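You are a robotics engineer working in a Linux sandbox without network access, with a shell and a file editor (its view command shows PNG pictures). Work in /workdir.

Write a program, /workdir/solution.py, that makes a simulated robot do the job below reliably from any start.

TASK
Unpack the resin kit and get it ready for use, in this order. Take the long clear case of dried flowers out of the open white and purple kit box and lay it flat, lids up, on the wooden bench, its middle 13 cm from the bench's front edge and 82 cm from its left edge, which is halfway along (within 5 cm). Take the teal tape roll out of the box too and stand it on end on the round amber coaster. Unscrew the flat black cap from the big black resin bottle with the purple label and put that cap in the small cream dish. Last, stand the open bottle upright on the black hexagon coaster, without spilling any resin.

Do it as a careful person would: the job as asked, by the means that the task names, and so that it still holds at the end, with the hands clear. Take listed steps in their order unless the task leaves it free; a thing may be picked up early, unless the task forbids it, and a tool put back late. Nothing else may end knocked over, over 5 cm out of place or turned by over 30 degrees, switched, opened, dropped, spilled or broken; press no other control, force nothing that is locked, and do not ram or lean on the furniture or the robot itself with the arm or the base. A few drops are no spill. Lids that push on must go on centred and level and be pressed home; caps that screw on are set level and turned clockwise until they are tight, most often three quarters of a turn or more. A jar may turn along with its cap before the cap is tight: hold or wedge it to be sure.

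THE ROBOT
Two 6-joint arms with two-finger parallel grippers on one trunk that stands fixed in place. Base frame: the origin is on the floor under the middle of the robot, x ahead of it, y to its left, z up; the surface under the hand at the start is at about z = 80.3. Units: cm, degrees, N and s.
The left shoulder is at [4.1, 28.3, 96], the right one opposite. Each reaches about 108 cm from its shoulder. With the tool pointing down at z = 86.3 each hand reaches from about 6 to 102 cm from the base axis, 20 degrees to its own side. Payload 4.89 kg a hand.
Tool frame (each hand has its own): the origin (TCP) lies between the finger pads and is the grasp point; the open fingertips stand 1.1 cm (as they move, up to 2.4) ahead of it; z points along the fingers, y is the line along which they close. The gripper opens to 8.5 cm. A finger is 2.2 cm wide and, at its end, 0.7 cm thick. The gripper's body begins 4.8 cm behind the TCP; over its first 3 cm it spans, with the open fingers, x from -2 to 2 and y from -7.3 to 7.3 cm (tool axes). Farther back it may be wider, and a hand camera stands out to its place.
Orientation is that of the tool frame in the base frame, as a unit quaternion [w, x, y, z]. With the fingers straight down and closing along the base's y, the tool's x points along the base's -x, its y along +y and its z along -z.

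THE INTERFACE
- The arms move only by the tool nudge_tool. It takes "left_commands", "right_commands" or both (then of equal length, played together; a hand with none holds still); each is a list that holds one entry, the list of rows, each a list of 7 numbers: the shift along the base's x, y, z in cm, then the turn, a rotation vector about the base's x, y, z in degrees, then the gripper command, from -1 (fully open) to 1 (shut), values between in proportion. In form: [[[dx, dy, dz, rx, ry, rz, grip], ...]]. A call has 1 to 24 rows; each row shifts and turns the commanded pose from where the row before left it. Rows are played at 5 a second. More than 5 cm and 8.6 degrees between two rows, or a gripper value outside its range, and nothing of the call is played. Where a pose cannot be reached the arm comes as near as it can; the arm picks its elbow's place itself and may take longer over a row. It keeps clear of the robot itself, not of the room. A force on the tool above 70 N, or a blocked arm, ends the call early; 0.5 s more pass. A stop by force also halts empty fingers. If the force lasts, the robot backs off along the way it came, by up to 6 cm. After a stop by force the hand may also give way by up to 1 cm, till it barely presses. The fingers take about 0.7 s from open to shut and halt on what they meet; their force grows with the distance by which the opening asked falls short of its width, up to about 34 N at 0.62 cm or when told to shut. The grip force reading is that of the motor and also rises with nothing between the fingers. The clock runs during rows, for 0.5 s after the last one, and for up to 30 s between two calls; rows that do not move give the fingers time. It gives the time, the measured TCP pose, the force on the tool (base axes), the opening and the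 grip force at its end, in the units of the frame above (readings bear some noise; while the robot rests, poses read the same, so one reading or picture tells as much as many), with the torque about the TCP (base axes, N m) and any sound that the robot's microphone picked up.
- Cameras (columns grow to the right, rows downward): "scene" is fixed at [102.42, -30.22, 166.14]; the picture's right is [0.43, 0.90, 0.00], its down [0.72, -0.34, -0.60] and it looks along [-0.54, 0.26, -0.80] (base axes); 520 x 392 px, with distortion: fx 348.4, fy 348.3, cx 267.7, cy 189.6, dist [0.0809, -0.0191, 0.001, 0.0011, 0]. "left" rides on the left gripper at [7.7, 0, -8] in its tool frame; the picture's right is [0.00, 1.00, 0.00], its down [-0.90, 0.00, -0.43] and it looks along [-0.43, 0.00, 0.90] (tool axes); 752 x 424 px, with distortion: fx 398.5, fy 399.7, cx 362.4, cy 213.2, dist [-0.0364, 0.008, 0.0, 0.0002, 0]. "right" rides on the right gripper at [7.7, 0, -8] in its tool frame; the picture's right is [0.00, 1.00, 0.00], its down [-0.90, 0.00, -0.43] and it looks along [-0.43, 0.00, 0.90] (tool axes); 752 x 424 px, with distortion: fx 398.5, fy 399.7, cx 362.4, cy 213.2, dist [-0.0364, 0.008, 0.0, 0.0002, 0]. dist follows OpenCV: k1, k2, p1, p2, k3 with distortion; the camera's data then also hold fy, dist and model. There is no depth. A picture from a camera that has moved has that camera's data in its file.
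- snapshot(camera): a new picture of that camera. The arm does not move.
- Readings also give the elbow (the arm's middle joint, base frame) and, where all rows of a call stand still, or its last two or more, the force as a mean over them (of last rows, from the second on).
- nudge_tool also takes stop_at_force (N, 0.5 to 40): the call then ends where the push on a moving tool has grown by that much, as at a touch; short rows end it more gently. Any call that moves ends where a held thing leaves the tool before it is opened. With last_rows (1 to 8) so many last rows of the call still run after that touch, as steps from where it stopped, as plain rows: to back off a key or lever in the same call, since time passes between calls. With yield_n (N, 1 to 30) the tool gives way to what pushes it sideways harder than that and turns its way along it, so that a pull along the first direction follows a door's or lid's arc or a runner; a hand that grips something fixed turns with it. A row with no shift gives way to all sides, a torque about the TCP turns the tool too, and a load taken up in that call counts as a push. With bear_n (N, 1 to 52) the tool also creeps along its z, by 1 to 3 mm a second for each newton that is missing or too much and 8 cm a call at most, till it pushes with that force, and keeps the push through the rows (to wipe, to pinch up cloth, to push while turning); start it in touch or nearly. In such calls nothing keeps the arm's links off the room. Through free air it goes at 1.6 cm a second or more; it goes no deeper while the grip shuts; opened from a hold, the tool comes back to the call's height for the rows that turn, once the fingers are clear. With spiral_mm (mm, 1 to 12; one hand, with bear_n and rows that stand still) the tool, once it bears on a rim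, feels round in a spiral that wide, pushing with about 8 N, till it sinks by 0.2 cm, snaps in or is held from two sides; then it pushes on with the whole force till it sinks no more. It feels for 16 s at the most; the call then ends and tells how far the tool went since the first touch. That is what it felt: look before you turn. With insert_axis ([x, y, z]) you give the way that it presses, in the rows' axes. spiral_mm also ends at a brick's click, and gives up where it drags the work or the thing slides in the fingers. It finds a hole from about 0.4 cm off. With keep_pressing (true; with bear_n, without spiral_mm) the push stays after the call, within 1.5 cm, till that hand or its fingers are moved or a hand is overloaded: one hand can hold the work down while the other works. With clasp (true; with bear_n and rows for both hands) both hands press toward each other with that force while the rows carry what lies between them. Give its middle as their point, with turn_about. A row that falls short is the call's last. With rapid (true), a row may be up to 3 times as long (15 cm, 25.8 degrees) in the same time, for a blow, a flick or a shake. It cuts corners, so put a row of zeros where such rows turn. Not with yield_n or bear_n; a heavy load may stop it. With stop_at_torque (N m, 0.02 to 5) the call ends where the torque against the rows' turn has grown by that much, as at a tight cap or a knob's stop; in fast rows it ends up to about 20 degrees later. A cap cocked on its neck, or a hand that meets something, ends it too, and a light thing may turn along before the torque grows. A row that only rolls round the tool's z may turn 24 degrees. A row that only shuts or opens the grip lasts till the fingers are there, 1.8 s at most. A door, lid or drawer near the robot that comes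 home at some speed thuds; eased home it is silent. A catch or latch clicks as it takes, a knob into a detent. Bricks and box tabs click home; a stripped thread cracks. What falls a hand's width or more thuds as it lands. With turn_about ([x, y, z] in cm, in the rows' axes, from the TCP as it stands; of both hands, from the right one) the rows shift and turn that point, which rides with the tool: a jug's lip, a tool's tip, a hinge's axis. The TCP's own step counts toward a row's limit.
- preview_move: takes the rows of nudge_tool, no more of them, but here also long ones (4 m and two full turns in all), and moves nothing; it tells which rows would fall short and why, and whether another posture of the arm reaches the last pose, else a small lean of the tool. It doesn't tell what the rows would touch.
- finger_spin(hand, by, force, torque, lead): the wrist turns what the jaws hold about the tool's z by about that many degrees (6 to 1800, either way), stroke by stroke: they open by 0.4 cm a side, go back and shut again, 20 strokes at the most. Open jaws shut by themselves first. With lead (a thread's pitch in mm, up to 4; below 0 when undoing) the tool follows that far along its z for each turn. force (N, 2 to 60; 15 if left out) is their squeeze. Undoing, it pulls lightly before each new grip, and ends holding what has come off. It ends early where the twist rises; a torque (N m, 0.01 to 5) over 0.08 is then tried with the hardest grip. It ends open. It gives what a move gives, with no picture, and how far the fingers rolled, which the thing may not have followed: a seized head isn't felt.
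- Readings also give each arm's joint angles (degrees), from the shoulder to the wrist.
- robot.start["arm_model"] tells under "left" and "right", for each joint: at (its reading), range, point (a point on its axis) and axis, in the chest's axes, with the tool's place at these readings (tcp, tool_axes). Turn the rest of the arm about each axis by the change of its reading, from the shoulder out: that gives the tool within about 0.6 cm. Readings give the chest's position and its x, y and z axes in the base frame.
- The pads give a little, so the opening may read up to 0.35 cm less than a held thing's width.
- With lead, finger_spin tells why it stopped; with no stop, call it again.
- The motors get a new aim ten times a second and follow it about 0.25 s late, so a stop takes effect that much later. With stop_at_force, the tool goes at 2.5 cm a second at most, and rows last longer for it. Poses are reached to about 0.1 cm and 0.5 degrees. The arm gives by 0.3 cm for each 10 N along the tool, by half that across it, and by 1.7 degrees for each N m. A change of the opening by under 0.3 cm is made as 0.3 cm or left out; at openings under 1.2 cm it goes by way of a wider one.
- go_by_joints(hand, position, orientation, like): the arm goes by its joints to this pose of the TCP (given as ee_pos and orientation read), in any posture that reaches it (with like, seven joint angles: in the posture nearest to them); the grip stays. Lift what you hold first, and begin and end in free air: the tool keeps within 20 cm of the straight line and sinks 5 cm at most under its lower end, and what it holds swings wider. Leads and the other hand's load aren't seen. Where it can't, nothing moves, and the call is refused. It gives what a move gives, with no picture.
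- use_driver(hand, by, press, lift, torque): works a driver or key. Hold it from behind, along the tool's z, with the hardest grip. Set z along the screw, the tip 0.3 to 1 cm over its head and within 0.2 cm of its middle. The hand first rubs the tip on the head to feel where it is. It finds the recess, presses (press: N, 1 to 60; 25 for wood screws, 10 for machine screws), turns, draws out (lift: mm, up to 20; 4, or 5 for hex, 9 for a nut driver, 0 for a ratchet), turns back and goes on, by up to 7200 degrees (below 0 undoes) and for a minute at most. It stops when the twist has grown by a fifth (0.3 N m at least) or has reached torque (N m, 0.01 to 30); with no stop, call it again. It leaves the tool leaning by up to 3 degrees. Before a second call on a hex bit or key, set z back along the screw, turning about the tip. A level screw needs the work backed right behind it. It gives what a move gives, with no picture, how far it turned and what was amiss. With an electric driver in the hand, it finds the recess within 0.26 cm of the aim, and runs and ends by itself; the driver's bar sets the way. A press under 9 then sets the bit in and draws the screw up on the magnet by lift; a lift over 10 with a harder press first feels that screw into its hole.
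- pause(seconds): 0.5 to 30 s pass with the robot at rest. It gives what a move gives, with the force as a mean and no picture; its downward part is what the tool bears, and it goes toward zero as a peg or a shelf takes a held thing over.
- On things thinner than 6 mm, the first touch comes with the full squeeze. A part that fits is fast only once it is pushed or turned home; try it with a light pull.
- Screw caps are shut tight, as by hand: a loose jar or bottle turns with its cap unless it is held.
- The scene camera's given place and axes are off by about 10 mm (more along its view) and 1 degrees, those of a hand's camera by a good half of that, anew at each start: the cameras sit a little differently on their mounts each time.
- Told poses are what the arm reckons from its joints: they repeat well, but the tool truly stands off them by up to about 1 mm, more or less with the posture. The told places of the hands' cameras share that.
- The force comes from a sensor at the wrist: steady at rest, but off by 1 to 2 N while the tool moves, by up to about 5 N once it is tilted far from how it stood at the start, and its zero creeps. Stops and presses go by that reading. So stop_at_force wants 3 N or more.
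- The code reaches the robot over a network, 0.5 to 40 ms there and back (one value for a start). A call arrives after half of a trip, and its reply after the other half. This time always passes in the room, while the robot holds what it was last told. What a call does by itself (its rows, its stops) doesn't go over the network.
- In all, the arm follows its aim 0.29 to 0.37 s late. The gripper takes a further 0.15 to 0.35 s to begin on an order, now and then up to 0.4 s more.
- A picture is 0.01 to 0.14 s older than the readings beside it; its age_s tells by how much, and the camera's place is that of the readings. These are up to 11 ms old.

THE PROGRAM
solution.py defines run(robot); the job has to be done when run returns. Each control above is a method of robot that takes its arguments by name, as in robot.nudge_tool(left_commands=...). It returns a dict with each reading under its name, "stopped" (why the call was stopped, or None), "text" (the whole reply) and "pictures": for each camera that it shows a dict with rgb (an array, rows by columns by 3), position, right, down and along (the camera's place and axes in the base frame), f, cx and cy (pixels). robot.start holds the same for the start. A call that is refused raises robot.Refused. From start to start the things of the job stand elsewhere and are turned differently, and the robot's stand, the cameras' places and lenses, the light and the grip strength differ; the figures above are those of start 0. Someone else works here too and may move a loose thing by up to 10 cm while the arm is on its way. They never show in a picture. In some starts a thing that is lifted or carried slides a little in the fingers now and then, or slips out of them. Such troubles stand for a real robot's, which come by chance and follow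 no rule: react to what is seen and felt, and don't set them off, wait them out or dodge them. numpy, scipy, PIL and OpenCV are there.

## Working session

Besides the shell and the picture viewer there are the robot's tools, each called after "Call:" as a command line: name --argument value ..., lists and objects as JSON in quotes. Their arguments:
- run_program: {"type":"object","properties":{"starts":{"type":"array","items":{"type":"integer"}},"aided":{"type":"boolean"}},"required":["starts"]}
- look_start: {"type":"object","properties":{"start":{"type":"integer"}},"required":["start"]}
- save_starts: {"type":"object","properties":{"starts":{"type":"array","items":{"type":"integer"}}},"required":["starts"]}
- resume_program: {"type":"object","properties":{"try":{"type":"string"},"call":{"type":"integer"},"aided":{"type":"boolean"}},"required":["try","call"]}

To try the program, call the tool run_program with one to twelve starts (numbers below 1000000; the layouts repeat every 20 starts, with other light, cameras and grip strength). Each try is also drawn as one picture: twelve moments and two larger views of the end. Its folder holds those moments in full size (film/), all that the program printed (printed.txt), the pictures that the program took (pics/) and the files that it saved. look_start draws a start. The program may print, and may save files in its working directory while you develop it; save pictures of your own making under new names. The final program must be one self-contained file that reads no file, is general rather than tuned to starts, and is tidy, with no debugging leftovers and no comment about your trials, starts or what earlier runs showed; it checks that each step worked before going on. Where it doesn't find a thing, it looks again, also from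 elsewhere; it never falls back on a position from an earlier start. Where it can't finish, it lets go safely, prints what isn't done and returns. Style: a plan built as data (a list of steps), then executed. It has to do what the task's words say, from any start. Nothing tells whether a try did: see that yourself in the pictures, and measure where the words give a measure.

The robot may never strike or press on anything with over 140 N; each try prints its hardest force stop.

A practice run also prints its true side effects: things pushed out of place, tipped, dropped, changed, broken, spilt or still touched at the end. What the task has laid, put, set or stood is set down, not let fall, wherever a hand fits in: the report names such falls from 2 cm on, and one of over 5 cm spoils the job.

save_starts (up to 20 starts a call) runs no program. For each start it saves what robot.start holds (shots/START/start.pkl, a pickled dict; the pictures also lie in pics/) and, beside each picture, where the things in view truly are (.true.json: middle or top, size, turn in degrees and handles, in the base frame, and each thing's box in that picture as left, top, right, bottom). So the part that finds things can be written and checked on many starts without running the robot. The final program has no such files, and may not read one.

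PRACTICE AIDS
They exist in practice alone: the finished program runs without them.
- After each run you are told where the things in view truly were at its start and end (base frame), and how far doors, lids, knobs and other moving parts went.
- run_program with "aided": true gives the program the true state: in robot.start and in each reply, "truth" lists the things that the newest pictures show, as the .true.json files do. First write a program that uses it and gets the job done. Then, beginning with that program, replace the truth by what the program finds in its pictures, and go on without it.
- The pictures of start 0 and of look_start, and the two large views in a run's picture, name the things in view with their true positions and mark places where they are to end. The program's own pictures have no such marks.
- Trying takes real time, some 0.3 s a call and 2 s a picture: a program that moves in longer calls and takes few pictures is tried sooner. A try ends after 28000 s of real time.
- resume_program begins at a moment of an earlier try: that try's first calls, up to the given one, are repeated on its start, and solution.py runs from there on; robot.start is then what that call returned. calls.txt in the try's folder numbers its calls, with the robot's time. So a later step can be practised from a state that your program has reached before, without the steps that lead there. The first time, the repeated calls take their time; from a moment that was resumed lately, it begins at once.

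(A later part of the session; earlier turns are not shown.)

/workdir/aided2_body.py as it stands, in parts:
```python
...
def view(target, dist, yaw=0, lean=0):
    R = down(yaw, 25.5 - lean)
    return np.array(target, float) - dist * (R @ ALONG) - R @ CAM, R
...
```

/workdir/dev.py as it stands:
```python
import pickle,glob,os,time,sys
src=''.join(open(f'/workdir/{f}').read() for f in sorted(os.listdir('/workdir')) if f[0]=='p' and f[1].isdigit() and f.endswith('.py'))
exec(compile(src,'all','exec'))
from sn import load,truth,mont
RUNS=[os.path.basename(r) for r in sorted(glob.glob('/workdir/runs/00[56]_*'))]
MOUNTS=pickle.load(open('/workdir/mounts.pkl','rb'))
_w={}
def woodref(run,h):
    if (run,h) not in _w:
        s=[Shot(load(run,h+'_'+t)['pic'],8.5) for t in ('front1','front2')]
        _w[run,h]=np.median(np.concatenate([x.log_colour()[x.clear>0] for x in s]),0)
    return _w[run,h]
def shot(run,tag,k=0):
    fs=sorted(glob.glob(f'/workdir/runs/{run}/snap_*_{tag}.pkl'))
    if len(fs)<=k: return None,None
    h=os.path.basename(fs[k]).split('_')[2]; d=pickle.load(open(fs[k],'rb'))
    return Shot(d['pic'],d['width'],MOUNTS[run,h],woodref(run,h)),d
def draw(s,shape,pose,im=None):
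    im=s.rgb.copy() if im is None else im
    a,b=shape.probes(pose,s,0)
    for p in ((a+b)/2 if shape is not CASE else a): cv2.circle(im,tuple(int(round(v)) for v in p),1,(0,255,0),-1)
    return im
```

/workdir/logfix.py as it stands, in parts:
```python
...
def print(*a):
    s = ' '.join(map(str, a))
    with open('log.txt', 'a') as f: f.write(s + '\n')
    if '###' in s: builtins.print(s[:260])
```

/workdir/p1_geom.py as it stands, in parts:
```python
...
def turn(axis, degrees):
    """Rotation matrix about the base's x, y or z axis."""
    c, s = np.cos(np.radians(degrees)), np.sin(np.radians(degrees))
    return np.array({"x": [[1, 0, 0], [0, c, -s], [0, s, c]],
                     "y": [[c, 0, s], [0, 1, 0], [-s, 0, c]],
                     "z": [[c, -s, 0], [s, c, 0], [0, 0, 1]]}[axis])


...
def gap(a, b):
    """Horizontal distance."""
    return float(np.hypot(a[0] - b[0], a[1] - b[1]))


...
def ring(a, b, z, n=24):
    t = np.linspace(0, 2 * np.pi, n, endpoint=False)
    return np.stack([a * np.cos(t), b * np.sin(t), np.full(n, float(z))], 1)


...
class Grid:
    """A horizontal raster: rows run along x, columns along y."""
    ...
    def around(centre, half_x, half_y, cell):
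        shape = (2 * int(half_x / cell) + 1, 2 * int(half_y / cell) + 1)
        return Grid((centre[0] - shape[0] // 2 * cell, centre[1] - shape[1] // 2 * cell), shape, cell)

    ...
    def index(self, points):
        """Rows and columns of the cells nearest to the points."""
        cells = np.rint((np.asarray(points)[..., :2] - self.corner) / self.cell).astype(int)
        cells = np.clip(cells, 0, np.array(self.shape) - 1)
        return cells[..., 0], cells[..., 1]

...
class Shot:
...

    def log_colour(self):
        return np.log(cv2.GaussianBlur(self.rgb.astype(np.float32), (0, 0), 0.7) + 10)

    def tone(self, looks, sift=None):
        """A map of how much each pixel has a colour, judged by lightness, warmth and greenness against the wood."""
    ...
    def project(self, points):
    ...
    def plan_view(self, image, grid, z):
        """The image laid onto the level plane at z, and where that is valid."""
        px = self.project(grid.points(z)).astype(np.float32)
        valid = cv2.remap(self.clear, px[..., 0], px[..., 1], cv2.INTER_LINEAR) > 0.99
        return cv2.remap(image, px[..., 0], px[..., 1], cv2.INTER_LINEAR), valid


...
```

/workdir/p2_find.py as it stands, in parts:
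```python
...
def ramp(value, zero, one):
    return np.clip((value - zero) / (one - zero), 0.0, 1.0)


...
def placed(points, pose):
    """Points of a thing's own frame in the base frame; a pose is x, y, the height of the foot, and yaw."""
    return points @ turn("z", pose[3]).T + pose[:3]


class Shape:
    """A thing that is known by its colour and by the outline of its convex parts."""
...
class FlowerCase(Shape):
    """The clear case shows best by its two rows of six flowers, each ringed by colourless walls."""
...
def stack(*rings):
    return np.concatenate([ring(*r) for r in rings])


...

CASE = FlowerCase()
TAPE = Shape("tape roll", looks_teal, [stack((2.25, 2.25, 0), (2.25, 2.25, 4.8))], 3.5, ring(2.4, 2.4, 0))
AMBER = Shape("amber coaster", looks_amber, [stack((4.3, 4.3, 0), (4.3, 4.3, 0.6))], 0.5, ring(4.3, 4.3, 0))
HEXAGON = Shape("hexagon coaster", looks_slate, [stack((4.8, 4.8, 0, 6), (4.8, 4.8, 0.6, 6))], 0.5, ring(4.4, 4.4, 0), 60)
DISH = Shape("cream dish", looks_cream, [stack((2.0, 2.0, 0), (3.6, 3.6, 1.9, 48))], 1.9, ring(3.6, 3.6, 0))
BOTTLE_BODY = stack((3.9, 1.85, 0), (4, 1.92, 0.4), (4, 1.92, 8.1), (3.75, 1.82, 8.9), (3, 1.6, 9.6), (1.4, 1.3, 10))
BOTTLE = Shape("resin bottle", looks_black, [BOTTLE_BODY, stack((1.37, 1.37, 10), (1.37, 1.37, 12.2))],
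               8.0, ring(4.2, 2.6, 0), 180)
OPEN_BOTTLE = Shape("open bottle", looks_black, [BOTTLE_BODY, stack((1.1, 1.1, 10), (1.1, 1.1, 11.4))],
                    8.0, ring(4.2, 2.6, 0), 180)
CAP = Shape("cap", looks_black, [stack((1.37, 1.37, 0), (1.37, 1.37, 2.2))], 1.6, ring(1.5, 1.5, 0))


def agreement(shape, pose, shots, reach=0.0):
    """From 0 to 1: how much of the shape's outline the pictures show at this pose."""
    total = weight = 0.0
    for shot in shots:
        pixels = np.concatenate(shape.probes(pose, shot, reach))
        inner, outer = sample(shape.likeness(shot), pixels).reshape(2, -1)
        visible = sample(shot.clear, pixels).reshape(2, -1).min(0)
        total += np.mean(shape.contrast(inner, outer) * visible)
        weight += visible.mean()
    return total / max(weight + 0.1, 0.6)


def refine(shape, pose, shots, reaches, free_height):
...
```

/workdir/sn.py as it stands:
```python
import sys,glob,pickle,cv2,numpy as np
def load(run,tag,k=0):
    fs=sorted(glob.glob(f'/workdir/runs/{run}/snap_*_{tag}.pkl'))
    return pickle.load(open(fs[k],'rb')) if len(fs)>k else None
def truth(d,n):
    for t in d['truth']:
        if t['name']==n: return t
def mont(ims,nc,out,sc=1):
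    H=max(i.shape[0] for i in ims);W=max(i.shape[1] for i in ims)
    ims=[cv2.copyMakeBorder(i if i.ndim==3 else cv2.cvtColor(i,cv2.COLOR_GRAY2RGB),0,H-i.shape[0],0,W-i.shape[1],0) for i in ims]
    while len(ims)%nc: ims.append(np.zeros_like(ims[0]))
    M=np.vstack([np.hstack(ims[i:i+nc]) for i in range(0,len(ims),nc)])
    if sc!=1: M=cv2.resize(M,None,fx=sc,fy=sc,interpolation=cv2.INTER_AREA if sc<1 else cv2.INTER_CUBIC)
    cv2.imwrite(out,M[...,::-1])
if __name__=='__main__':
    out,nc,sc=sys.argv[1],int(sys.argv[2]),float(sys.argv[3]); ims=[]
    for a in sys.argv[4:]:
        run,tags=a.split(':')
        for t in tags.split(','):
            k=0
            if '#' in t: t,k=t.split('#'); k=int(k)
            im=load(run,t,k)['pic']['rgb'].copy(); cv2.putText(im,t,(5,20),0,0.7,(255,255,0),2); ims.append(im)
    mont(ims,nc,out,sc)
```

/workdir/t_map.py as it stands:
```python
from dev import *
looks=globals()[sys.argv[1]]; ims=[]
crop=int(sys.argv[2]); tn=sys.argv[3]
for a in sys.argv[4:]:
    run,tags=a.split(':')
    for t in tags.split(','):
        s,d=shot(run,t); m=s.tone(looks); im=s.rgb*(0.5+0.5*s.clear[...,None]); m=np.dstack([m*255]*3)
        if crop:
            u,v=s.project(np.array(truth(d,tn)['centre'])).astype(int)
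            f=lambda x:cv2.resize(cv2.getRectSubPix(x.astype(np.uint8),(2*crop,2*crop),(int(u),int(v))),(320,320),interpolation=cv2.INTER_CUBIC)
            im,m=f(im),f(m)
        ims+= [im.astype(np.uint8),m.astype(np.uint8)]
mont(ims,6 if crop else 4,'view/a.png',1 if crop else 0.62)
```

```bash
cd /workdir; python - <<'E'
s=open('p2_find.py').read()
a=s.index("CASE = FlowerCase()"); b=s.index("def agreement")
s=s[:a]+'''CASE = FlowerCase()
TAPE = Shape("tape roll", looks_teal, [stack((2.22, 2.22, 0), (2.22, 2.22, 3.8), (2.22, 2.22, 4.75))],
             3.5, ring(2.4, 2.4, 0), glossy_below=3.5)
AMBER = Shape("amber coaster", looks_amber, [stack((4.3, 4.3, 0), (4.3, 4.3, 0.6))], 0.5, ring(4.3, 4.3, 0))
HEXAGON = Shape("hexagon coaster", looks_slate, [stack((4.8, 4.8, 0, 6), (4.8, 4.8, 0.6, 6))],
                0.5, ring(4.4, 4.4, 0), period=60)
DISH = Shape("cream dish", looks_cream, [stack((2.0, 2.0, 0), (3.6, 3.6, 1.9, 48))], 1.9, ring(3.6, 3.6, 0))
BOTTLE_BODY = stack((3.85, 1.8, 0), (3.92, 1.85, 0.4), (3.92, 1.85, 8.35), (3.68, 1.8, 9.15), (2.9, 1.53, 9.45),
                    (1.4, 1.3, 9.8))
BOTTLE = Shape("resin bottle", looks_black, [BOTTLE_BODY, stack((1.25, 1.25, 10), (1.25, 1.25, 12.1))],
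               8.0, ring(4.2, 2.4, 0), period=180, glossy_below=6.0)
OPEN_BOTTLE = Shape("open bottle", looks_black, [BOTTLE_BODY, stack((1.05, 1.05, 10), (1.05, 1.05, 11.3))],
                    8.0, ring(4.2, 2.4, 0), period=180, glossy_below=6.0)
CAP = Shape("cap", looks_black, [stack((1.3, 1.3, 0), (1.3, 1.3, 2.1))], 1.8, ring(1.4, 1.4, 0), glossy_below=2.0)


'''+s[b:]
open('p2_find.py','w').write(s)
E
python t_find.py open:done:80.6:14 open:openA,openB:80:14 tape:tapeStood:80.7:14 tape:tapeA,tapeB:80,82.5:14 cap:capIn:80.3:6 cap:lost:80:14 amber:amberHeld:80:12 dish:dishHeld:80:12 hex:openA:80:12| cut -c1-100
```

```text
open:done:80.6:14
  start1   0.33 err [ 0.31 -1.08 -0.1 ] yaw 30.5 | next 0.29 [ 69. -19.] 0.8s
  start7   0.37 err [-9.19 -6.87  0.  ] yaw -5.5 | next 0.37 [42. -0.] 0.7s
  start10  0.82 err [-0.   -0.16  0.6 ] yaw 0.1 | next 0.29 [26.  1.] 0.7s
  start2   0.44 err [ 0.56 -0.98  0.  ] yaw 27.2 | next 0.19 [64. 13.] 0.7s
  start3   0.46 err [-1.13 -1.4   0.  ] yaw -23.5 | next 0.20 [45.  9.] 0.7s
  start4   0.45 err [-0.33 -1.16  0.  ] yaw -15.7 | next 0.25 [47. 15.] 0.7s
  start5   0.37 err [-9.09 -7.37  0.  ] yaw -7.2 | next 0.37 [37.  3.] 0.7s
  start6   0.42 err [-0.93 -1.22  0.  ] yaw -17.0 | next 0.12 [67.  4.] 0.7s
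  start8   0.31 err [-7.52 -5.03  0.  ] yaw -58.5 | next 0.31 [34. -7.] 1.3s
  start9   0.80 err [-0.04 -0.11  0.6 ] yaw 0.6 | next 0.36 [29. 11.] 0.8s
open:openA,openB:80:14
  start1   0.84 err [-0.    0.16  0.  ] yaw -0.2 | next 0.20 [ 75. -19.] 2.2s
  start7   0.85 err [ 0.08 -0.07  0.  ] yaw -0.1 | next 0.21 [50.  5.] 1.6s
  start10  0.84 err [0.06 0.07 0.  ] yaw 0.3 | next 0.33 [35.  4.] 1.4s
  start2   0.86 err [0.06 0.01 0.  ] yaw -0.1 | next 0.24 [65. -8.] 1.3s
  start3   0.87 err [-0.04  0.05  0.  ] yaw 0.0 | next 0.18 [43. -0.] 1.2s
  start4   0.86 err [-0.05  0.02  0.  ] yaw -0.0 | next 0.30 [ 76. -17.] 1.2s
  start5   0.88 err [-0.04 -0.05  0.  ] yaw -0.1 | next 0.16 [44.  6.] 1.2s
  start6   0.86 err [ 0.12 -0.02  0.  ] yaw 0.3 | next 0.19 [56. -2.] 1.2s
  start8   0.85 err [ 0.02 -0.05  0.  ] yaw -0.2 | next 0.27 [ 76. -17.] 1.2s
  start9   0.87 err [ 0.02 -0.04  0.  ] yaw 0.2 | next 0.23 [ 68. -20.] 1.4s
tape:tapeStood:80.7:14
  start1   0.37 err [0.31 0.39 0.  ] yaw 0.0 | next 0.04 [68. 44.] 0.1s
  start7   0.36 err [0.17 0.39 0.  ] yaw 0.0 | next 0.00 [46. 51.] 0.1s
  start10  0.40 err [0.19 0.34 0.  ] yaw 0.0 | next 0.00 [38. 37.] 0.1s
  start2   0.44 err [-0.04  0.53  0.  ] yaw 0.0 | next 0.00 [54. 50.] 0.1s
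  start3   0.35 err [0.32 0.37 0.  ] yaw 0.0 | next 0.10 [63. 50.] 0.1s
  start4   0.38 err [0.26 0.48 0.  ] yaw 0.0 | next 0.05 [67. 44.] 0.1s
  start5   0.39 err [0.16 0.49 0.  ] yaw 0.0 | next 0.00 [43. 52.] 0.1s
  start6   0.43 err [0.14 0.39 0.  ] yaw 0.0 | next 0.00 [54. 48.] 0.1s
  start8   0.49 err [-0.22  0.51  0.  ] yaw 0.0 | next 0.00 [45. 27.] 0.1s
  start9   0.69 err [0.03 0.05 0.  ] yaw 0.0 | next 0.00 [48. 14.] 0.1s
tape:tapeA,tapeB:80,82.5:14
  start1   0.70 err [ 0.1  -0.06  0.14] yaw 0.0 | next 0.00 [86. 17.] 1.0s
  start7   0.71 err [-0.06  0.05  0.02] yaw 0.0 | next 0.00 [80. 20.] 0.3s
  start10  0.71 err [ 0.07 -0.04  0.09] yaw 0.0 | next 0.00 [78. 16.] 0.3s
  start2   0.71 err [-0.04  0.1   0.24] yaw 0.0 | next 0.00 [80. 27.] 0.4s
  start3   0.71 err [0.07 0.01 0.19] yaw 0.0 | next 0.17 [83. 10.] 0.4s
  start4   0.71 err [ 0.11 -0.02  0.14] yaw 0.0 | next 0.00 [82. 16.] 0.4s
  start5   0.70 err [-0.08  0.1  -0.03] yaw 0.0 | next 0.18 [88. 15.] 0.4s
  start6   0.71 err [-0.03 -0.01  0.19] yaw 0.0 | next 0.00 [82. 22.] 0.4s
  start8   0.69 err [-0.05 -0.01 -0.07] yaw 0.0 | next 0.00 [74. -1.] 0.4s
  start9   0.71 err [ 0.07 -0.01  0.21] yaw 0.0 | next 0.02 [78. 11.] 0.3s
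cap:capIn:80.3:6
  start1   0.81 err [ 0.03  0.1  -0.1 ] yaw 0.0 | next 0.10 [ 45. -66.] 0.1s
  start7   0.80 err [ 0.02 -0.11 -0.1 ] yaw 0.0 | next 0.18 [ 48. -35.] 0.1s
  start10  0.79 err [-0.14  0.09 -0.1 ] yaw 0.0 | next 0.11 [ 31. -53.] 0.1s
  start3   0.83 err [-0.04  0.06 -0.1 ] yaw 0.0 | next 0.34 [ 57. -41.] 0.1s
  start4   0.79 err [-0.15  0.05 -0.1 ] yaw 0.0 | next 0.13 [ 35. -39.] 0.1s
  start5   0.82 err [-0.06  0.07 -0.1 ] yaw 0.0 | next 0.18 [ 51. -59.] 0.1s
  start6   0.78 err [ 0.06 -0.04 -0.1 ] yaw 0.0 | next 0.11 [ 45. -40.] 0.1s
  start8   0.78 err [-0.04 -0.05 -0.1 ] yaw 0.0 | next 0.00 None 0.1s
  start9   0.82 err [-0.03  0.09 -0.1 ] yaw 0.0 | next 0.23 [ 47. -33.] 0.1s
cap:lost:80:14
  start2   0.58 err [-0.27 -0.39  0.  ] yaw 0.0 | next 0.34 [ 62. -40.] 0.1s
amber:amberHeld:80:12
  start1   0.86 err [ 0.07 -0.11  0.  ] yaw 0.0 | next 0.12 [46. 40.] 0.1s
  start7   0.86 err [-0.13 -0.01  0.  ] yaw 0.0 | next 0.16 [46. 32.] 0.1s
  start10  0.84 err [ 0.08 -0.07  0.  ] yaw 0.0 | next 0.13 [38. 19.] 0.1s
  start2   0.81 err [-0.05  0.01  0.  ] yaw 0.0 | next 0.15 [47. 38.] 0.1s
  start3   0.86 err [ 0.09 -0.08  0.  ] yaw 0.0 | next 0.12 [43. 48.] 0.1s
  start4   0.84 err [0.09 0.   0.  ] yaw 0.0 | next 0.11 [64. 39.] 0.1s
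  start5   0.87 err [-0.12  0.    0.  ] yaw 0.0 | next 0.11 [49. 42.] 0.1s
  start6   0.87 err [-0.03 -0.11  0.  ] yaw 0.0 | next 0.18 [59. 38.] 0.1s
  start8   0.87 err [-0.09 -0.    0.  ] yaw 0.0 | next 0.14 [39. 17.] 0.1s
  start9   0.86 err [ 0.02 -0.01  0.  ] yaw 0.0 | next 0.15 [49. -5.] 0.1s
dish:dishHeld:80:12
  start1   0.89 err [0.04 0.12 0.  ] yaw 0.0 | next 0.14 [ 51. -55.] 0.2s
  start7   0.89 err [ 0.05 -0.03  0.  ] yaw 0.0 | next 0.20 [ 52. -21.] 0.1s
  start10  0.91 err [-0.07  0.03  0.  ] yaw 0.0 | next 0.19 [ 44. -55.] 0.1s
  start3   0.89 err [-0.04  0.11  0.  ] yaw 0.0 | next 0.40 [ 61. -49.] 0.1s
  start4   0.89 err [0.   0.05 0.  ] yaw 0.0 | next 0.27 [ 48. -24.] 0.1s
  start5   0.89 err [-0.06  0.02  0.  ] yaw 0.0 | next 0.27 [ 60. -57.] 0.1s
  start6   0.88 err [ 0.04 -0.02  0.  ] yaw 0.0 | next 0.15 [ 58. -29.] 0.1s
  start8   0.90 err [-0.   -0.05  0.  ] yaw 0.0 | next 0.21 [ 48. -48.] 0.1s
  start9   0.89 err [0.03 0.12 0.  ] yaw 0.0 | next 0.26 [ 60. -46.] 0.1s
hex:openA:80:12
  start1   0.72 err [0.19 0.22 0.  ] yaw 0.5 | next 0.36 [ 60. -28.] 0.2s
  start7   0.83 err [ 0.01 -0.01  0.  ] yaw 0.1 | next 0.35 [65. -4.] 0.2s
  start10  0.45 err [-0.    0.11  0.  ] yaw -0.4 | next 0.04 [42.  6.] 0.2s
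  start2   0.65 err [0.06 0.21 0.  ] yaw 0.5 | next 0.35 [62. 16.] 0.2s
  start3   0.86 err [-0.   0.1  0. ] yaw 0.0 | next 0.36 [55. -9.] 0.2s
  start4   0.33 err [-0.09 -0.09  0.  ] yaw 0.4 | next 0.00 None 0.2s
  start5   0.82 err [-0.1   0.02  0.  ] yaw -0.5 | next 0.25 [65. -2.] 0.3s
  start6   0.81 err [0.05 0.05 0.  ] yaw 0.2 | next 0.25 [67. 11.] 0.2s
  start8   0.50 err [0.   0.02 0.  ] yaw -0.4 | next 0.04 [47. -3.] 0.2s
  start9   0.44 err [0.04 0.1  0.  ] yaw -1.7 | next 0.25 [51.  3.] 0.2s
```

```bash
cd /workdir; python - <<'E'
s=open('p2_find.py').read()
s=s.replace('''[stack((2.22, 2.22, 0), (2.22, 2.22, 3.8), (2.22, 2.22, 4.75))],
             3.5, ring(2.4, 2.4, 0), glossy_below=3.5)''','''[stack((2.22, 2.22, 0), (2.22, 2.22, 4.75))], 3.5, ring(2.4, 2.4, 0))''')
s+='''

def blur(image, sigma):
    return cv2.GaussianBlur(image.astype(np.float32), (0, 0), sigma)


def bench_corner(shots):
    """The pose of the bench's front left corner, its yaw pointing across the top, or None if it is not in view.

    Laid onto the plane of the top, two pictures agree on the bench and differ on the floor beyond it.
    """
    grid = Grid.around((40, 45), 35, 65, 0.25)
    views = [shot.plan_view(shot.log_colour().mean(2), grid, BENCH_Z) for shot in shots]
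    details = [(blur(view, 1) - blur(view, 4), valid) for view, valid in views]
    votes = np.zeros(grid.shape)
    for (a, valid_a), (b, valid_b) in combinations(details, 2):
        match = 2 * blur(a * b, 2.5) / (blur(a * a + b * b, 2.5) + 1e-9)
        votes += (match - 0.55) * (valid_a & valid_b)
    points, weights = grid.points()[votes != 0], votes[votes != 0]
    bins = np.arange(-30, 130, 0.25)
    best = (0.0, None)
    for yaw in np.arange(-15, 15.1, 0.5):
        local = points @ turn("z", yaw)
        tally = np.histogram2d(local[:, 0], local[:, 1], (bins, bins), weights=weights)[0]
        within = tally[::-1].cumsum(0)[::-1].cumsum(1)
        i, j = np.unravel_index(within.argmax(), within.shape)
        floor_seen = min(-tally[:i].sum(), -tally[:, j + 1:].sum()) > 300
        if floor_seen and within[i, j] > best[0]:
            best = within[i, j], np.r_[turn("z", yaw) @ [bins[i], bins[j + 1], BENCH_Z], yaw]
    return best[1]
'''
open('p2_find.py','w').write(s)
E
cat > t_bench.py <<'E'
from dev import *
for run in RUNS:
    ss=[shot(run,t) for t in ('left_front1','left_front2')]; T=truth(ss[0][1],'dried flower case')['centre']; ss=[s[0] for s in ss]
    t=time.time(); c=bench_corner(ss)
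    if c is None: print(run,None); continue
    g=placed(np.array([13,-82,0]),c)
    print(run,(c-[T[0]-74.6+30.5,T[1]+4.7+62,80,0]).round(2),(g[:2]-[T[0]-74.6+43.5,T[1]+4.7-20]).round(2),'%.1f'%(time.time()-t))
E
python t_bench.py
```

```text
005_start1 [ 1.96  0.73  0.   -2.  ] [-0.91  0.33] 0.4
005_start7 [-0.08  0.97  0.   -1.5 ] [-2.23  0.65] 0.4
006_start10 [ 0.05  0.74  0.   -0.5 ] [-0.67  0.63] 0.4
006_start2 [0.25 1.   0.   0.  ] [0.25 1.  ] 0.4
006_start3 [ 0.34  0.48  0.   -0.5 ] [-0.38  0.37] 0.6
006_start4 [ 1.05  0.93  0.   -0.5 ] [0.33 0.82] 0.6
006_start5 [ 1.03  1.12  0.   -1.  ] [-0.4   0.91] 0.4
006_start6 [ 1.29  0.81  0.   -1.5 ] [-0.86  0.5 ] 0.5
006_start8 [ 0.92  1.32  0.   -1.5 ] [-1.23  1.01] 0.5
006_start9 [ 0.05  0.99  0.   -0.5 ] [-0.67  0.88] 0.4
```

```bash
cd /workdir; cat > t_b2.py <<'E'
from dev import *
ims=[]
for run in ['005_start1','005_start7','006_start8','006_start3']:
    shots=[shot(run,t)[0] for t in ('left_front1','left_front2','right_front1','right_front2')]
    grid = Grid.around((40, 10), 30, 95, 0.25)
    views = [s.plan_view(s.log_colour().mean(2), grid, BENCH_Z) for s in shots]
    details = [(blur(view, 1) - blur(view, 4), valid) for view, valid in views]
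    votes = np.zeros(grid.shape); n=votes+1e-9
    for (a, valid_a), (b, valid_b) in combinations(details, 2):
        match = 2 * blur(a * b, 2.5) / (blur(a * a + b * b, 2.5) + 1e-9)
        votes += (match - 0.55) * (valid_a & valid_b); n+=valid_a & valid_b
    ims.append(np.clip(128+votes/n*200,0,255).astype(np.uint8))
    v=[s.plan_view(s.rgb,grid,80) for s in shots]
    ims.append((sum(a*b[...,None].astype(float) for a,b in v)/np.maximum(sum(b for a,b in v),1)[...,None]).astype(np.uint8))
mont(ims,2,'view/a.png',1.2)
E
python t_b2.py
```

```text
(no output)
```

View /workdir/view/a.png

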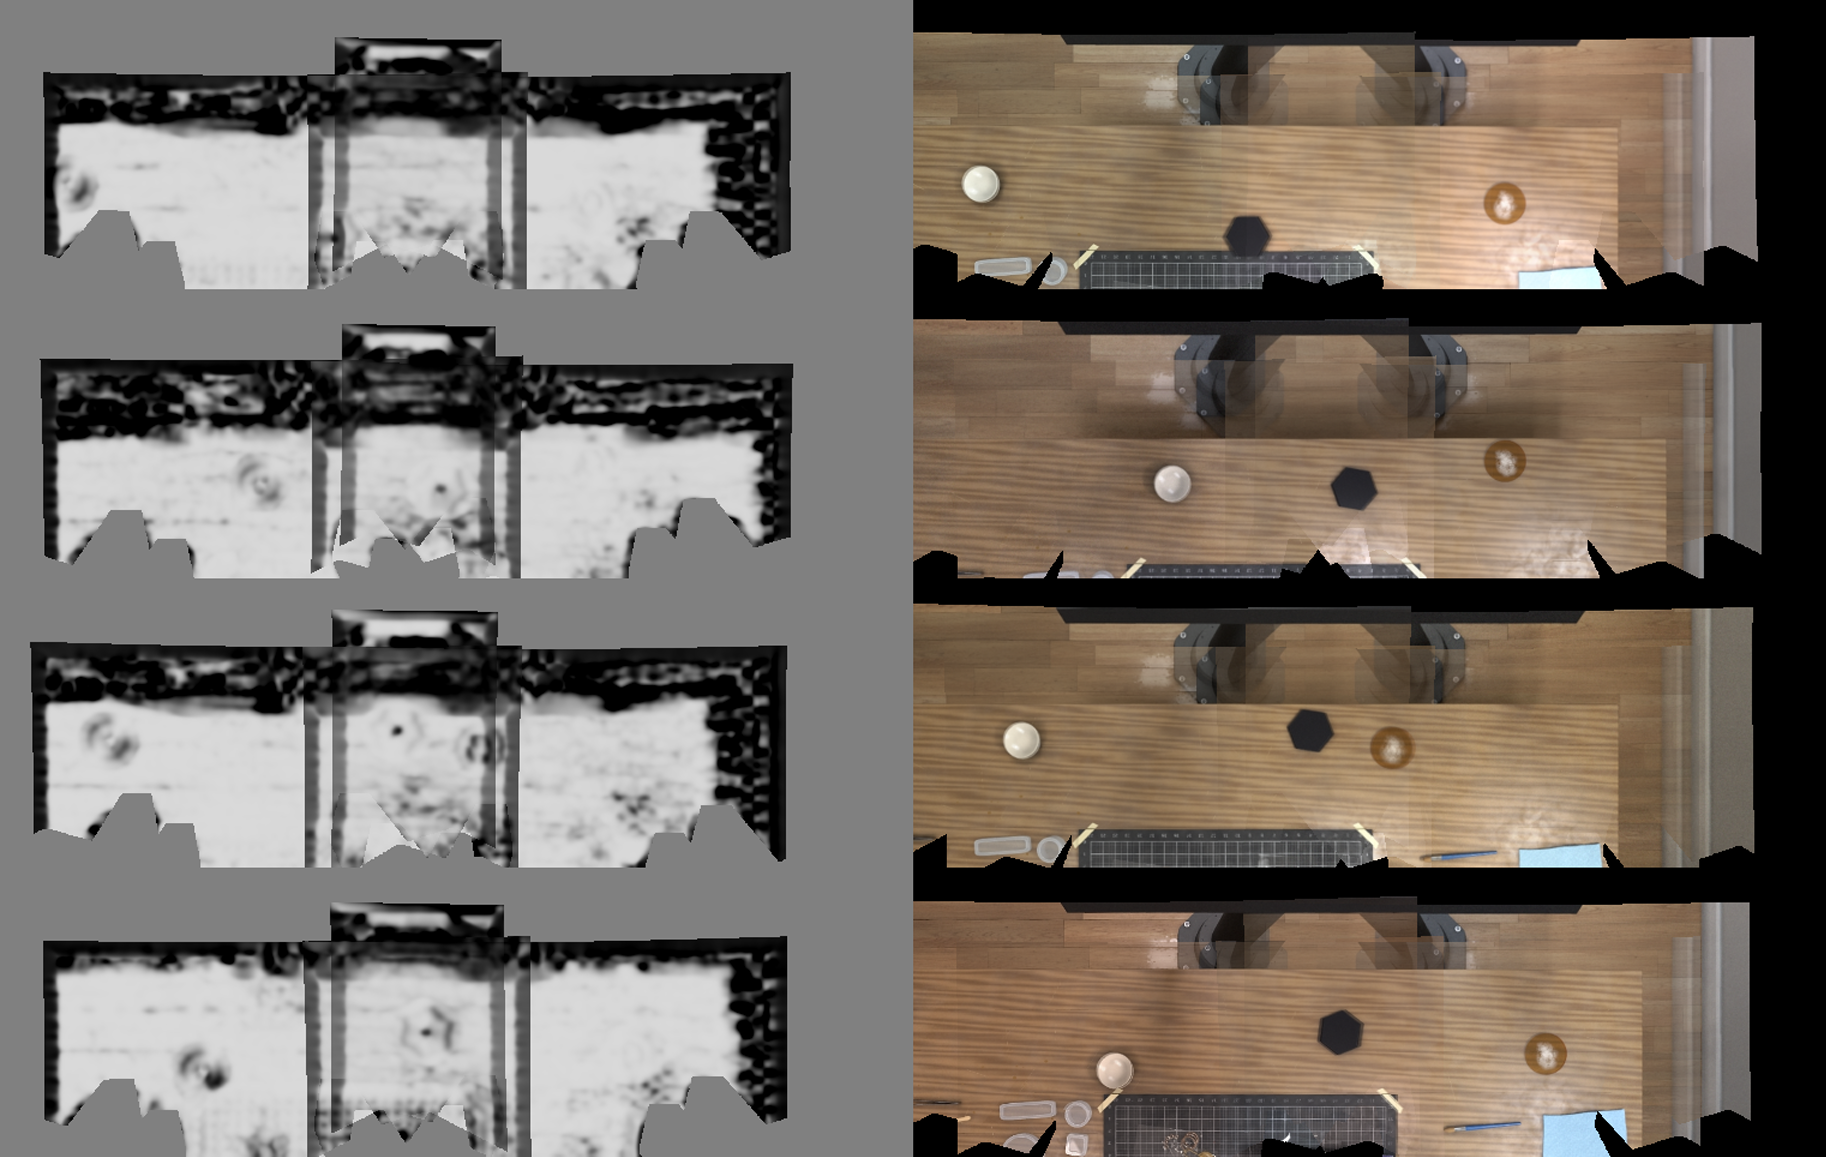

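```bash
cd /workdir; python - <<'E'
s=open('p2_find.py').read()
s=s.replace("grid = Grid.around((40, 45), 35, 65, 0.25)","grid = Grid.around((35, 15), 30, 95, 0.25)")
s=s.replace("details = [(blur(view, 1) - blur(view, 4), valid) for view, valid in views]","details = [(blur(view, 1) - blur(view, 3), blur(valid, 4) > 0.98) for view, valid in views]")
s=s.replace("match = 2 * blur(a * b, 2.5) / (blur(a * a + b * b, 2.5) + 1e-9)\n        votes += (match - 0.55) * (valid_a & valid_b)","match = 2 * blur(a * b, 2) / (blur(a * a + b * b, 2) + 1e-9)\n        votes += np.clip(match - 0.65, -0.3, 0.3) * (valid_a & valid_b)")
s=s.replace("bins = np.arange(-30, 130, 0.25)","bins = np.arange(-100, 130, 0.25)").replace("> 300\n","> 50\n")
open('p2_find.py','w').write(s)
E
sed -i "s/('left_front1','left_front2')/('left_front1','left_front2','right_front1','right_front2')/" t_bench.py; python t_bench.py
```

```text
005_start1 [ 2.05  0.42  0.   -0.5 ] [1.33 0.31] 0.9
005_start7 [-0.75  0.5   0.    0.  ] [-0.75  0.5 ] 0.9
006_start10 [0.5  0.75 0.   0.  ] [0.5  0.75] 0.9
006_start2 [0.75 1.   0.   0.  ] [0.75 1.  ] 0.9
006_start3 [1.   0.25 0.   0.  ] [1.   0.25] 0.9
006_start4 [ 1.55  0.93  0.   -0.5 ] [0.83 0.82] 0.9
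006_start5 [1.25 0.75 0.   0.  ] [1.25 0.75] 0.9
006_start6 [ 1.84  0.68  0.   -0.5 ] [1.13 0.57] 0.9
006_start8 [ 1.55  0.93  0.   -0.5 ] [0.83 0.82] 0.9
006_start9 [ 0.8   0.98  0.   -0.5 ] [0.08 0.87] 0.8
```

```bash
cd /workdir; python - <<'E'
s=open('p2_find.py').read()
s=s.replace('''    return best[1]
''','''    if best[1] is None:
        return None
    corner = best[1]
    for across, along, turns in (([1, 0, 0], [0, -140, 0], np.arange(-1.5, 1.6, 0.25)), ([0, -1, 0], [25, 0, 0], [0])):
        line, across = np.linspace(0, 1, 200)[:, None] * along, np.array(across, float)

        def step_at(pose):
            inside, outside = (grid.index(placed(line + side * across, pose)) for side in (0.35, -0.35))
            return abs(sum(np.sum((view[inside] - view[outside]) * valid[inside] * valid[outside]) for view, valid in views))

        corner = max((np.r_[placed(shift * across, corner), corner[3] + yaw]
                      for shift in np.arange(-3, 3, 0.125) for yaw in turns), key=step_at)
    return corner
''')
open('p2_find.py','w').write(s)
E
python t_bench.py
```

```text
005_start1 [ 0.55 -0.31  0.    0.  ] [ 0.55 -0.31] 0.8
005_start7 [ 0.62 -0.12  0.    0.  ] [ 0.62 -0.12] 0.8
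006_start10 [ 0.62 -0.12  0.    0.  ] [ 0.62 -0.12] 0.8
006_start2 [ 0.62 -0.12  0.    0.  ] [ 0.62 -0.12] 0.8
006_start3 [ 0.87 -0.25  0.   -0.25] [ 0.51 -0.31] 0.8
006_start4 [ 0.55 -0.06  0.    0.  ] [ 0.55 -0.06] 0.8
006_start5 [ 0.38 -0.12  0.    0.  ] [ 0.38 -0.12] 0.9
006_start6 [ 0.72 -0.31  0.    0.  ] [ 0.72 -0.31] 0.8
006_start8 [ 0.55 -0.31  0.    0.  ] [ 0.55 -0.31] 0.8
006_start9 [ 0.68 -0.14  0.    0.  ] [ 0.68 -0.14] 0.9
```

```bash
cd /workdir; cat > t_occ.py <<'E'
from dev import *
def looks_matlike(light,warmth,green):
    return ramp(np.abs(warmth+0.43),0.25,0.15)*ramp(np.abs(green),0.1,0.05)*ramp(light,0.15,-0.1)
ims=[]
for run in sys.argv[1:]:
    shots=[shot(run,h+'_'+t)[0] for h in ('left','right') for t in ('front1','front2','back','cal1','cal2','cal3')]
    grid = Grid.around((62, -5), 35, 62, 0.25)
    v=[s.plan_view(s.rgb,grid,80.2) for s in shots]
    n=np.maximum(sum(b for a,b in v),1)
    ims.append((sum(a*b[...,None].astype(float) for a,b in v)/n[...,None]).astype(np.uint8))
    W=[s.plan_view(s.tone(looks_wooden),grid,80) for s in shots]
    M=[s.plan_view(s.tone(looks_matlike),grid,80.3) for s in shots]
    w=sum(a*b for a,b in W)/n; m=sum(a*b for a,b in M)/n
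    ims.append((np.dstack([w,w*0+m*.6,m])*255).astype(np.uint8))
    free=blur(w+m,1.5)>0.55
    ims.append((free*255).astype(np.uint8))
mont(ims,3,'view/a.png',1.25)
E
python t_occ.py 005_start1 005_start7 006_start8 006_start4
```

```text
(no output)
```

View /workdir/view/a.png

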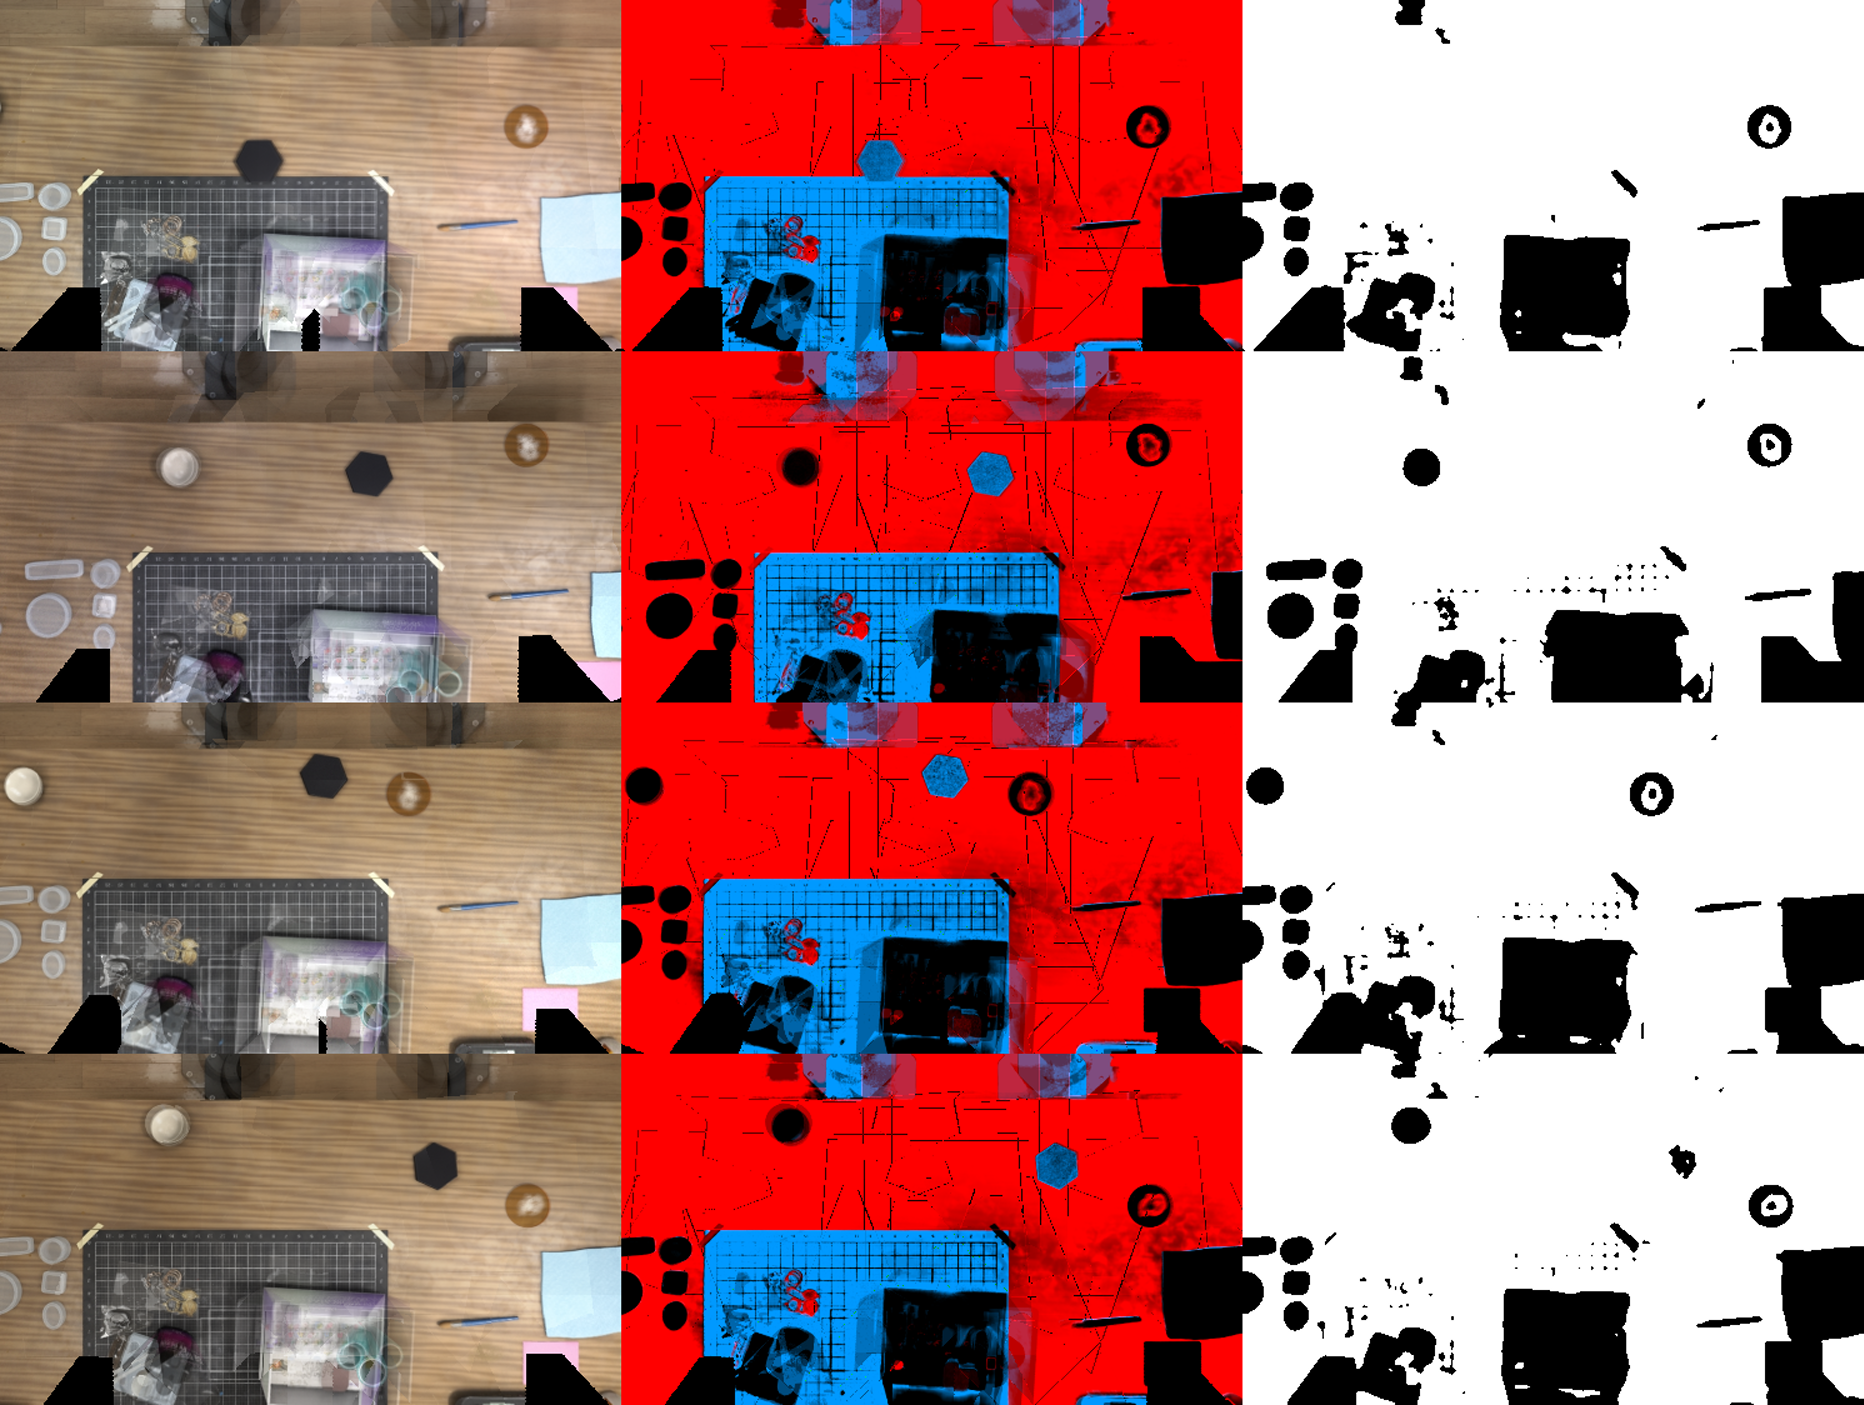

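```bash
cd /workdir
python - <<'E'
s=open('p1_geom.py').read()
s=s.replace('''    def log_colour(self):''','''    def hide(self, points):
        """Leave out the part of the picture that these points span."""
        hull = cv2.convexHull(self.project(points).astype(np.int32))
        cv2.fillConvexPoly(self.clear, hull, 0)
        cv2.polylines(self.clear, [hull], True, 0, 12)

    def log_colour(self):''')
open('p1_geom.py','w').write(s)
E
cat > t_c.py <<'E'
from dev import *
N={'case':(CASE,'dried flower case'),'tape':(TAPE,'teal tape roll'),'amber':(AMBER,'amber resin coaster'),'hex':(HEXAGON,'black hexagon coaster'),'dish':(DISH,'cream trinket dish'),'bottle':(BOTTLE,'black resin bottle'),'open':(OPEN_BOTTLE,'black resin bottle'),'cap':(CAP,'flat black cap')}
def tp(d,tn):
    T=truth(d,tn); return np.r_[T['centre'][:2],T['foot_top_z'][0],T['yaw']]
for a in sys.argv[1:]:
    name,tag,*hide=a.split(':'); shape,tn=N[name]; E=[]
    for run in RUNS:
        s,d=shot(run,tag)
        if s is None: continue
        q=tp(d,tn)
        if hide: s.hide(placed(np.concatenate(N[hide[0]][0].parts),tp(d,N[hide[0]][1])))
        sc,p=refine(shape,q+[.3,.3,0,2],[s],(0.6,0.25,0.12),False)
        off=[]
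        for dx,dy in ((2.5,0),(0,2.5),(-2.5,0),(0,-2.5),(5,5),(-5,5),(0,-8)):
            s2,p2=refine(shape,q+[dx,dy,0,0],[s],(0.6,0.25,0.12),False)
            if gap(p2,q+[dx,dy,0,0])<1: off.append(s2)
        E.append(np.r_[sc,(p-q)[:2],max(off,default=0)])
    E=np.array(E); print(a,'score',E[:,0].round(2),'\n    err mean',E[:,1:3].mean(0).round(2),'max',abs(E[:,1:3]).max(0).round(2),'false',E[:,3].round(2))
E
python t_c.py case:caseC tape:tapeC bottle:bottleC open:openC bottle:held bottle:right_prehold hex:hexOver:open amber:amberOver:tape amber:tapeStood dish:dishOver:cap dish:capIn hex:done:open
```

```text
case:caseC score [0.71 0.79 0.75 0.79 0.78 0.63 0.78 0.77 0.72 0.78] 
    err mean [0.02 0.04] max [0.17 0.41] false [0.68 0.76 0.73 0.75 0.74 0.6  0.73 0.73 0.69 0.77]
tape:tapeC score [0.55 0.49 0.51 0.34 0.55 0.5  0.52 0.53 0.55 0.53] 
    err mean [ 0.18 -0.56] max [0.4  0.96] false [0. 0. 0. 0. 0. 0. 0. 0. 0. 0.]
bottle:bottleC score [0.65 0.58 0.59 0.68 0.67 0.58 0.68 0.66 0.64 0.65] 
    err mean [-0.08  0.07] max [0.38 0.41] false [0.   0.41 0.   0.   0.   0.02 0.   0.   0.47 0.  ]
open:openC score [0.65 0.7  0.75 0.65 0.75 0.58 0.72 0.71 0.69 0.71] 
    err mean [-0.02  0.01] max [0.16 0.26] false [0.35 0.4  0.01 0.28 0.38 0.12 0.39 0.39 0.4  0.4 ]
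bottle:held score [0.73 0.21 0.81 0.75 0.26 0.31 0.26 0.79 0.29 0.81] 
    err mean [-0.27 -0.02] max [1.36 0.24] false [0.24 0.39 0.34 0.35 0.08 0.38 0.26 0.26 0.39 0.3 ]
bottle:right_prehold score [0.86 0.88 0.88 0.88 0.88 0.88 0.87 0.88 0.88 0.88] 
    err mean [0.01 0.03] max [0.12 0.09] false [0.2  0.32 0.31 0.2  0.31 0.17 0.31 0.21 0.32 0.31]
hex:hexOver:open score [0.68 0.84 0.78 0.86 0.85 0.74 0.85 0.86 0.86 0.51] 
    err mean [0.01 0.12] max [0.12 0.36] false [ 0.04  0.    0.07 -0.01  0.14  0.    0.15  0.13  0.17  0.  ]
amber:amberOver:tape score [0.84 0.84 0.84 0.84 0.83 0.83 0.8  0.85 0.85 0.84] 
    err mean [ 0.   -0.02] max [0.11 0.18] false [0.09 0.13 0.07 0.11 0.11 0.   0.1  0.08 0.09 0.11]
amber:tapeStood score [0.75 0.79 0.76 0.76 0.78 0.77 0.76 0.76 0.73 0.76] 
    err mean [-0.01 -0.09] max [0.13 0.16] false [0.11 0.14 0.1  0.09 0.17 0.07 0.09 0.07 0.   0.08]
dish:dishOver:cap score [0.86 0.83 0.86 0.85 0.85 0.86 0.85 0.85 0.85] 
    err mean [-0.05  0.03] max [0.14 0.11] false [0.2  0.   0.13 0.03 0.18 0.01 0.2  0.16 0.17]
dish:capIn score [0.91 0.91 0.91 0.91 0.91 0.91 0.91 0.91 0.91] 
    err mean [-0.02  0.03] max [0.1  0.17] false [0.   0.02 0.02 0.08 0.03 0.03 0.01 0.01 0.02]
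hex:done:open score [0.72 0.85 0.39 0.87 0.85 0.85 0.85 0.86 0.87 0.85] 
    err mean [ 0.01 -0.04] max [0.11 0.73] false [ 0.07  0.    0.23  0.08  0.12  0.    0.1   0.   -0.01  0.06]
```

```bash
cd /workdir; cat > t_d.py <<'E'
from dev import *
ims=[]
for run,tag in (('005_start1','right_front2'),('005_start1','hexOver'),('006_start6','left_front2'),('006_start4','right_cal2'),('005_start7','bottleA')):
    s,d=shot(run,tag); ims.append(s.rgb)
    m=s.tone(looks_slate); ims.append((m*255).astype(np.uint8))
    ppc=s.focal[0]/((s.position[2]-82)/max(-s.axes[2,2],.5))
    k=int(0.9*ppc)|1
    ims.append((cv2.morphologyEx(m,cv2.MORPH_OPEN,cv2.getStructuringElement(cv2.MORPH_ELLIPSE,(k,k)))*255).astype(np.uint8))
mont(ims,3,'view/a.png',0.7)
E
python t_d.py
```

```text
(no output)
```

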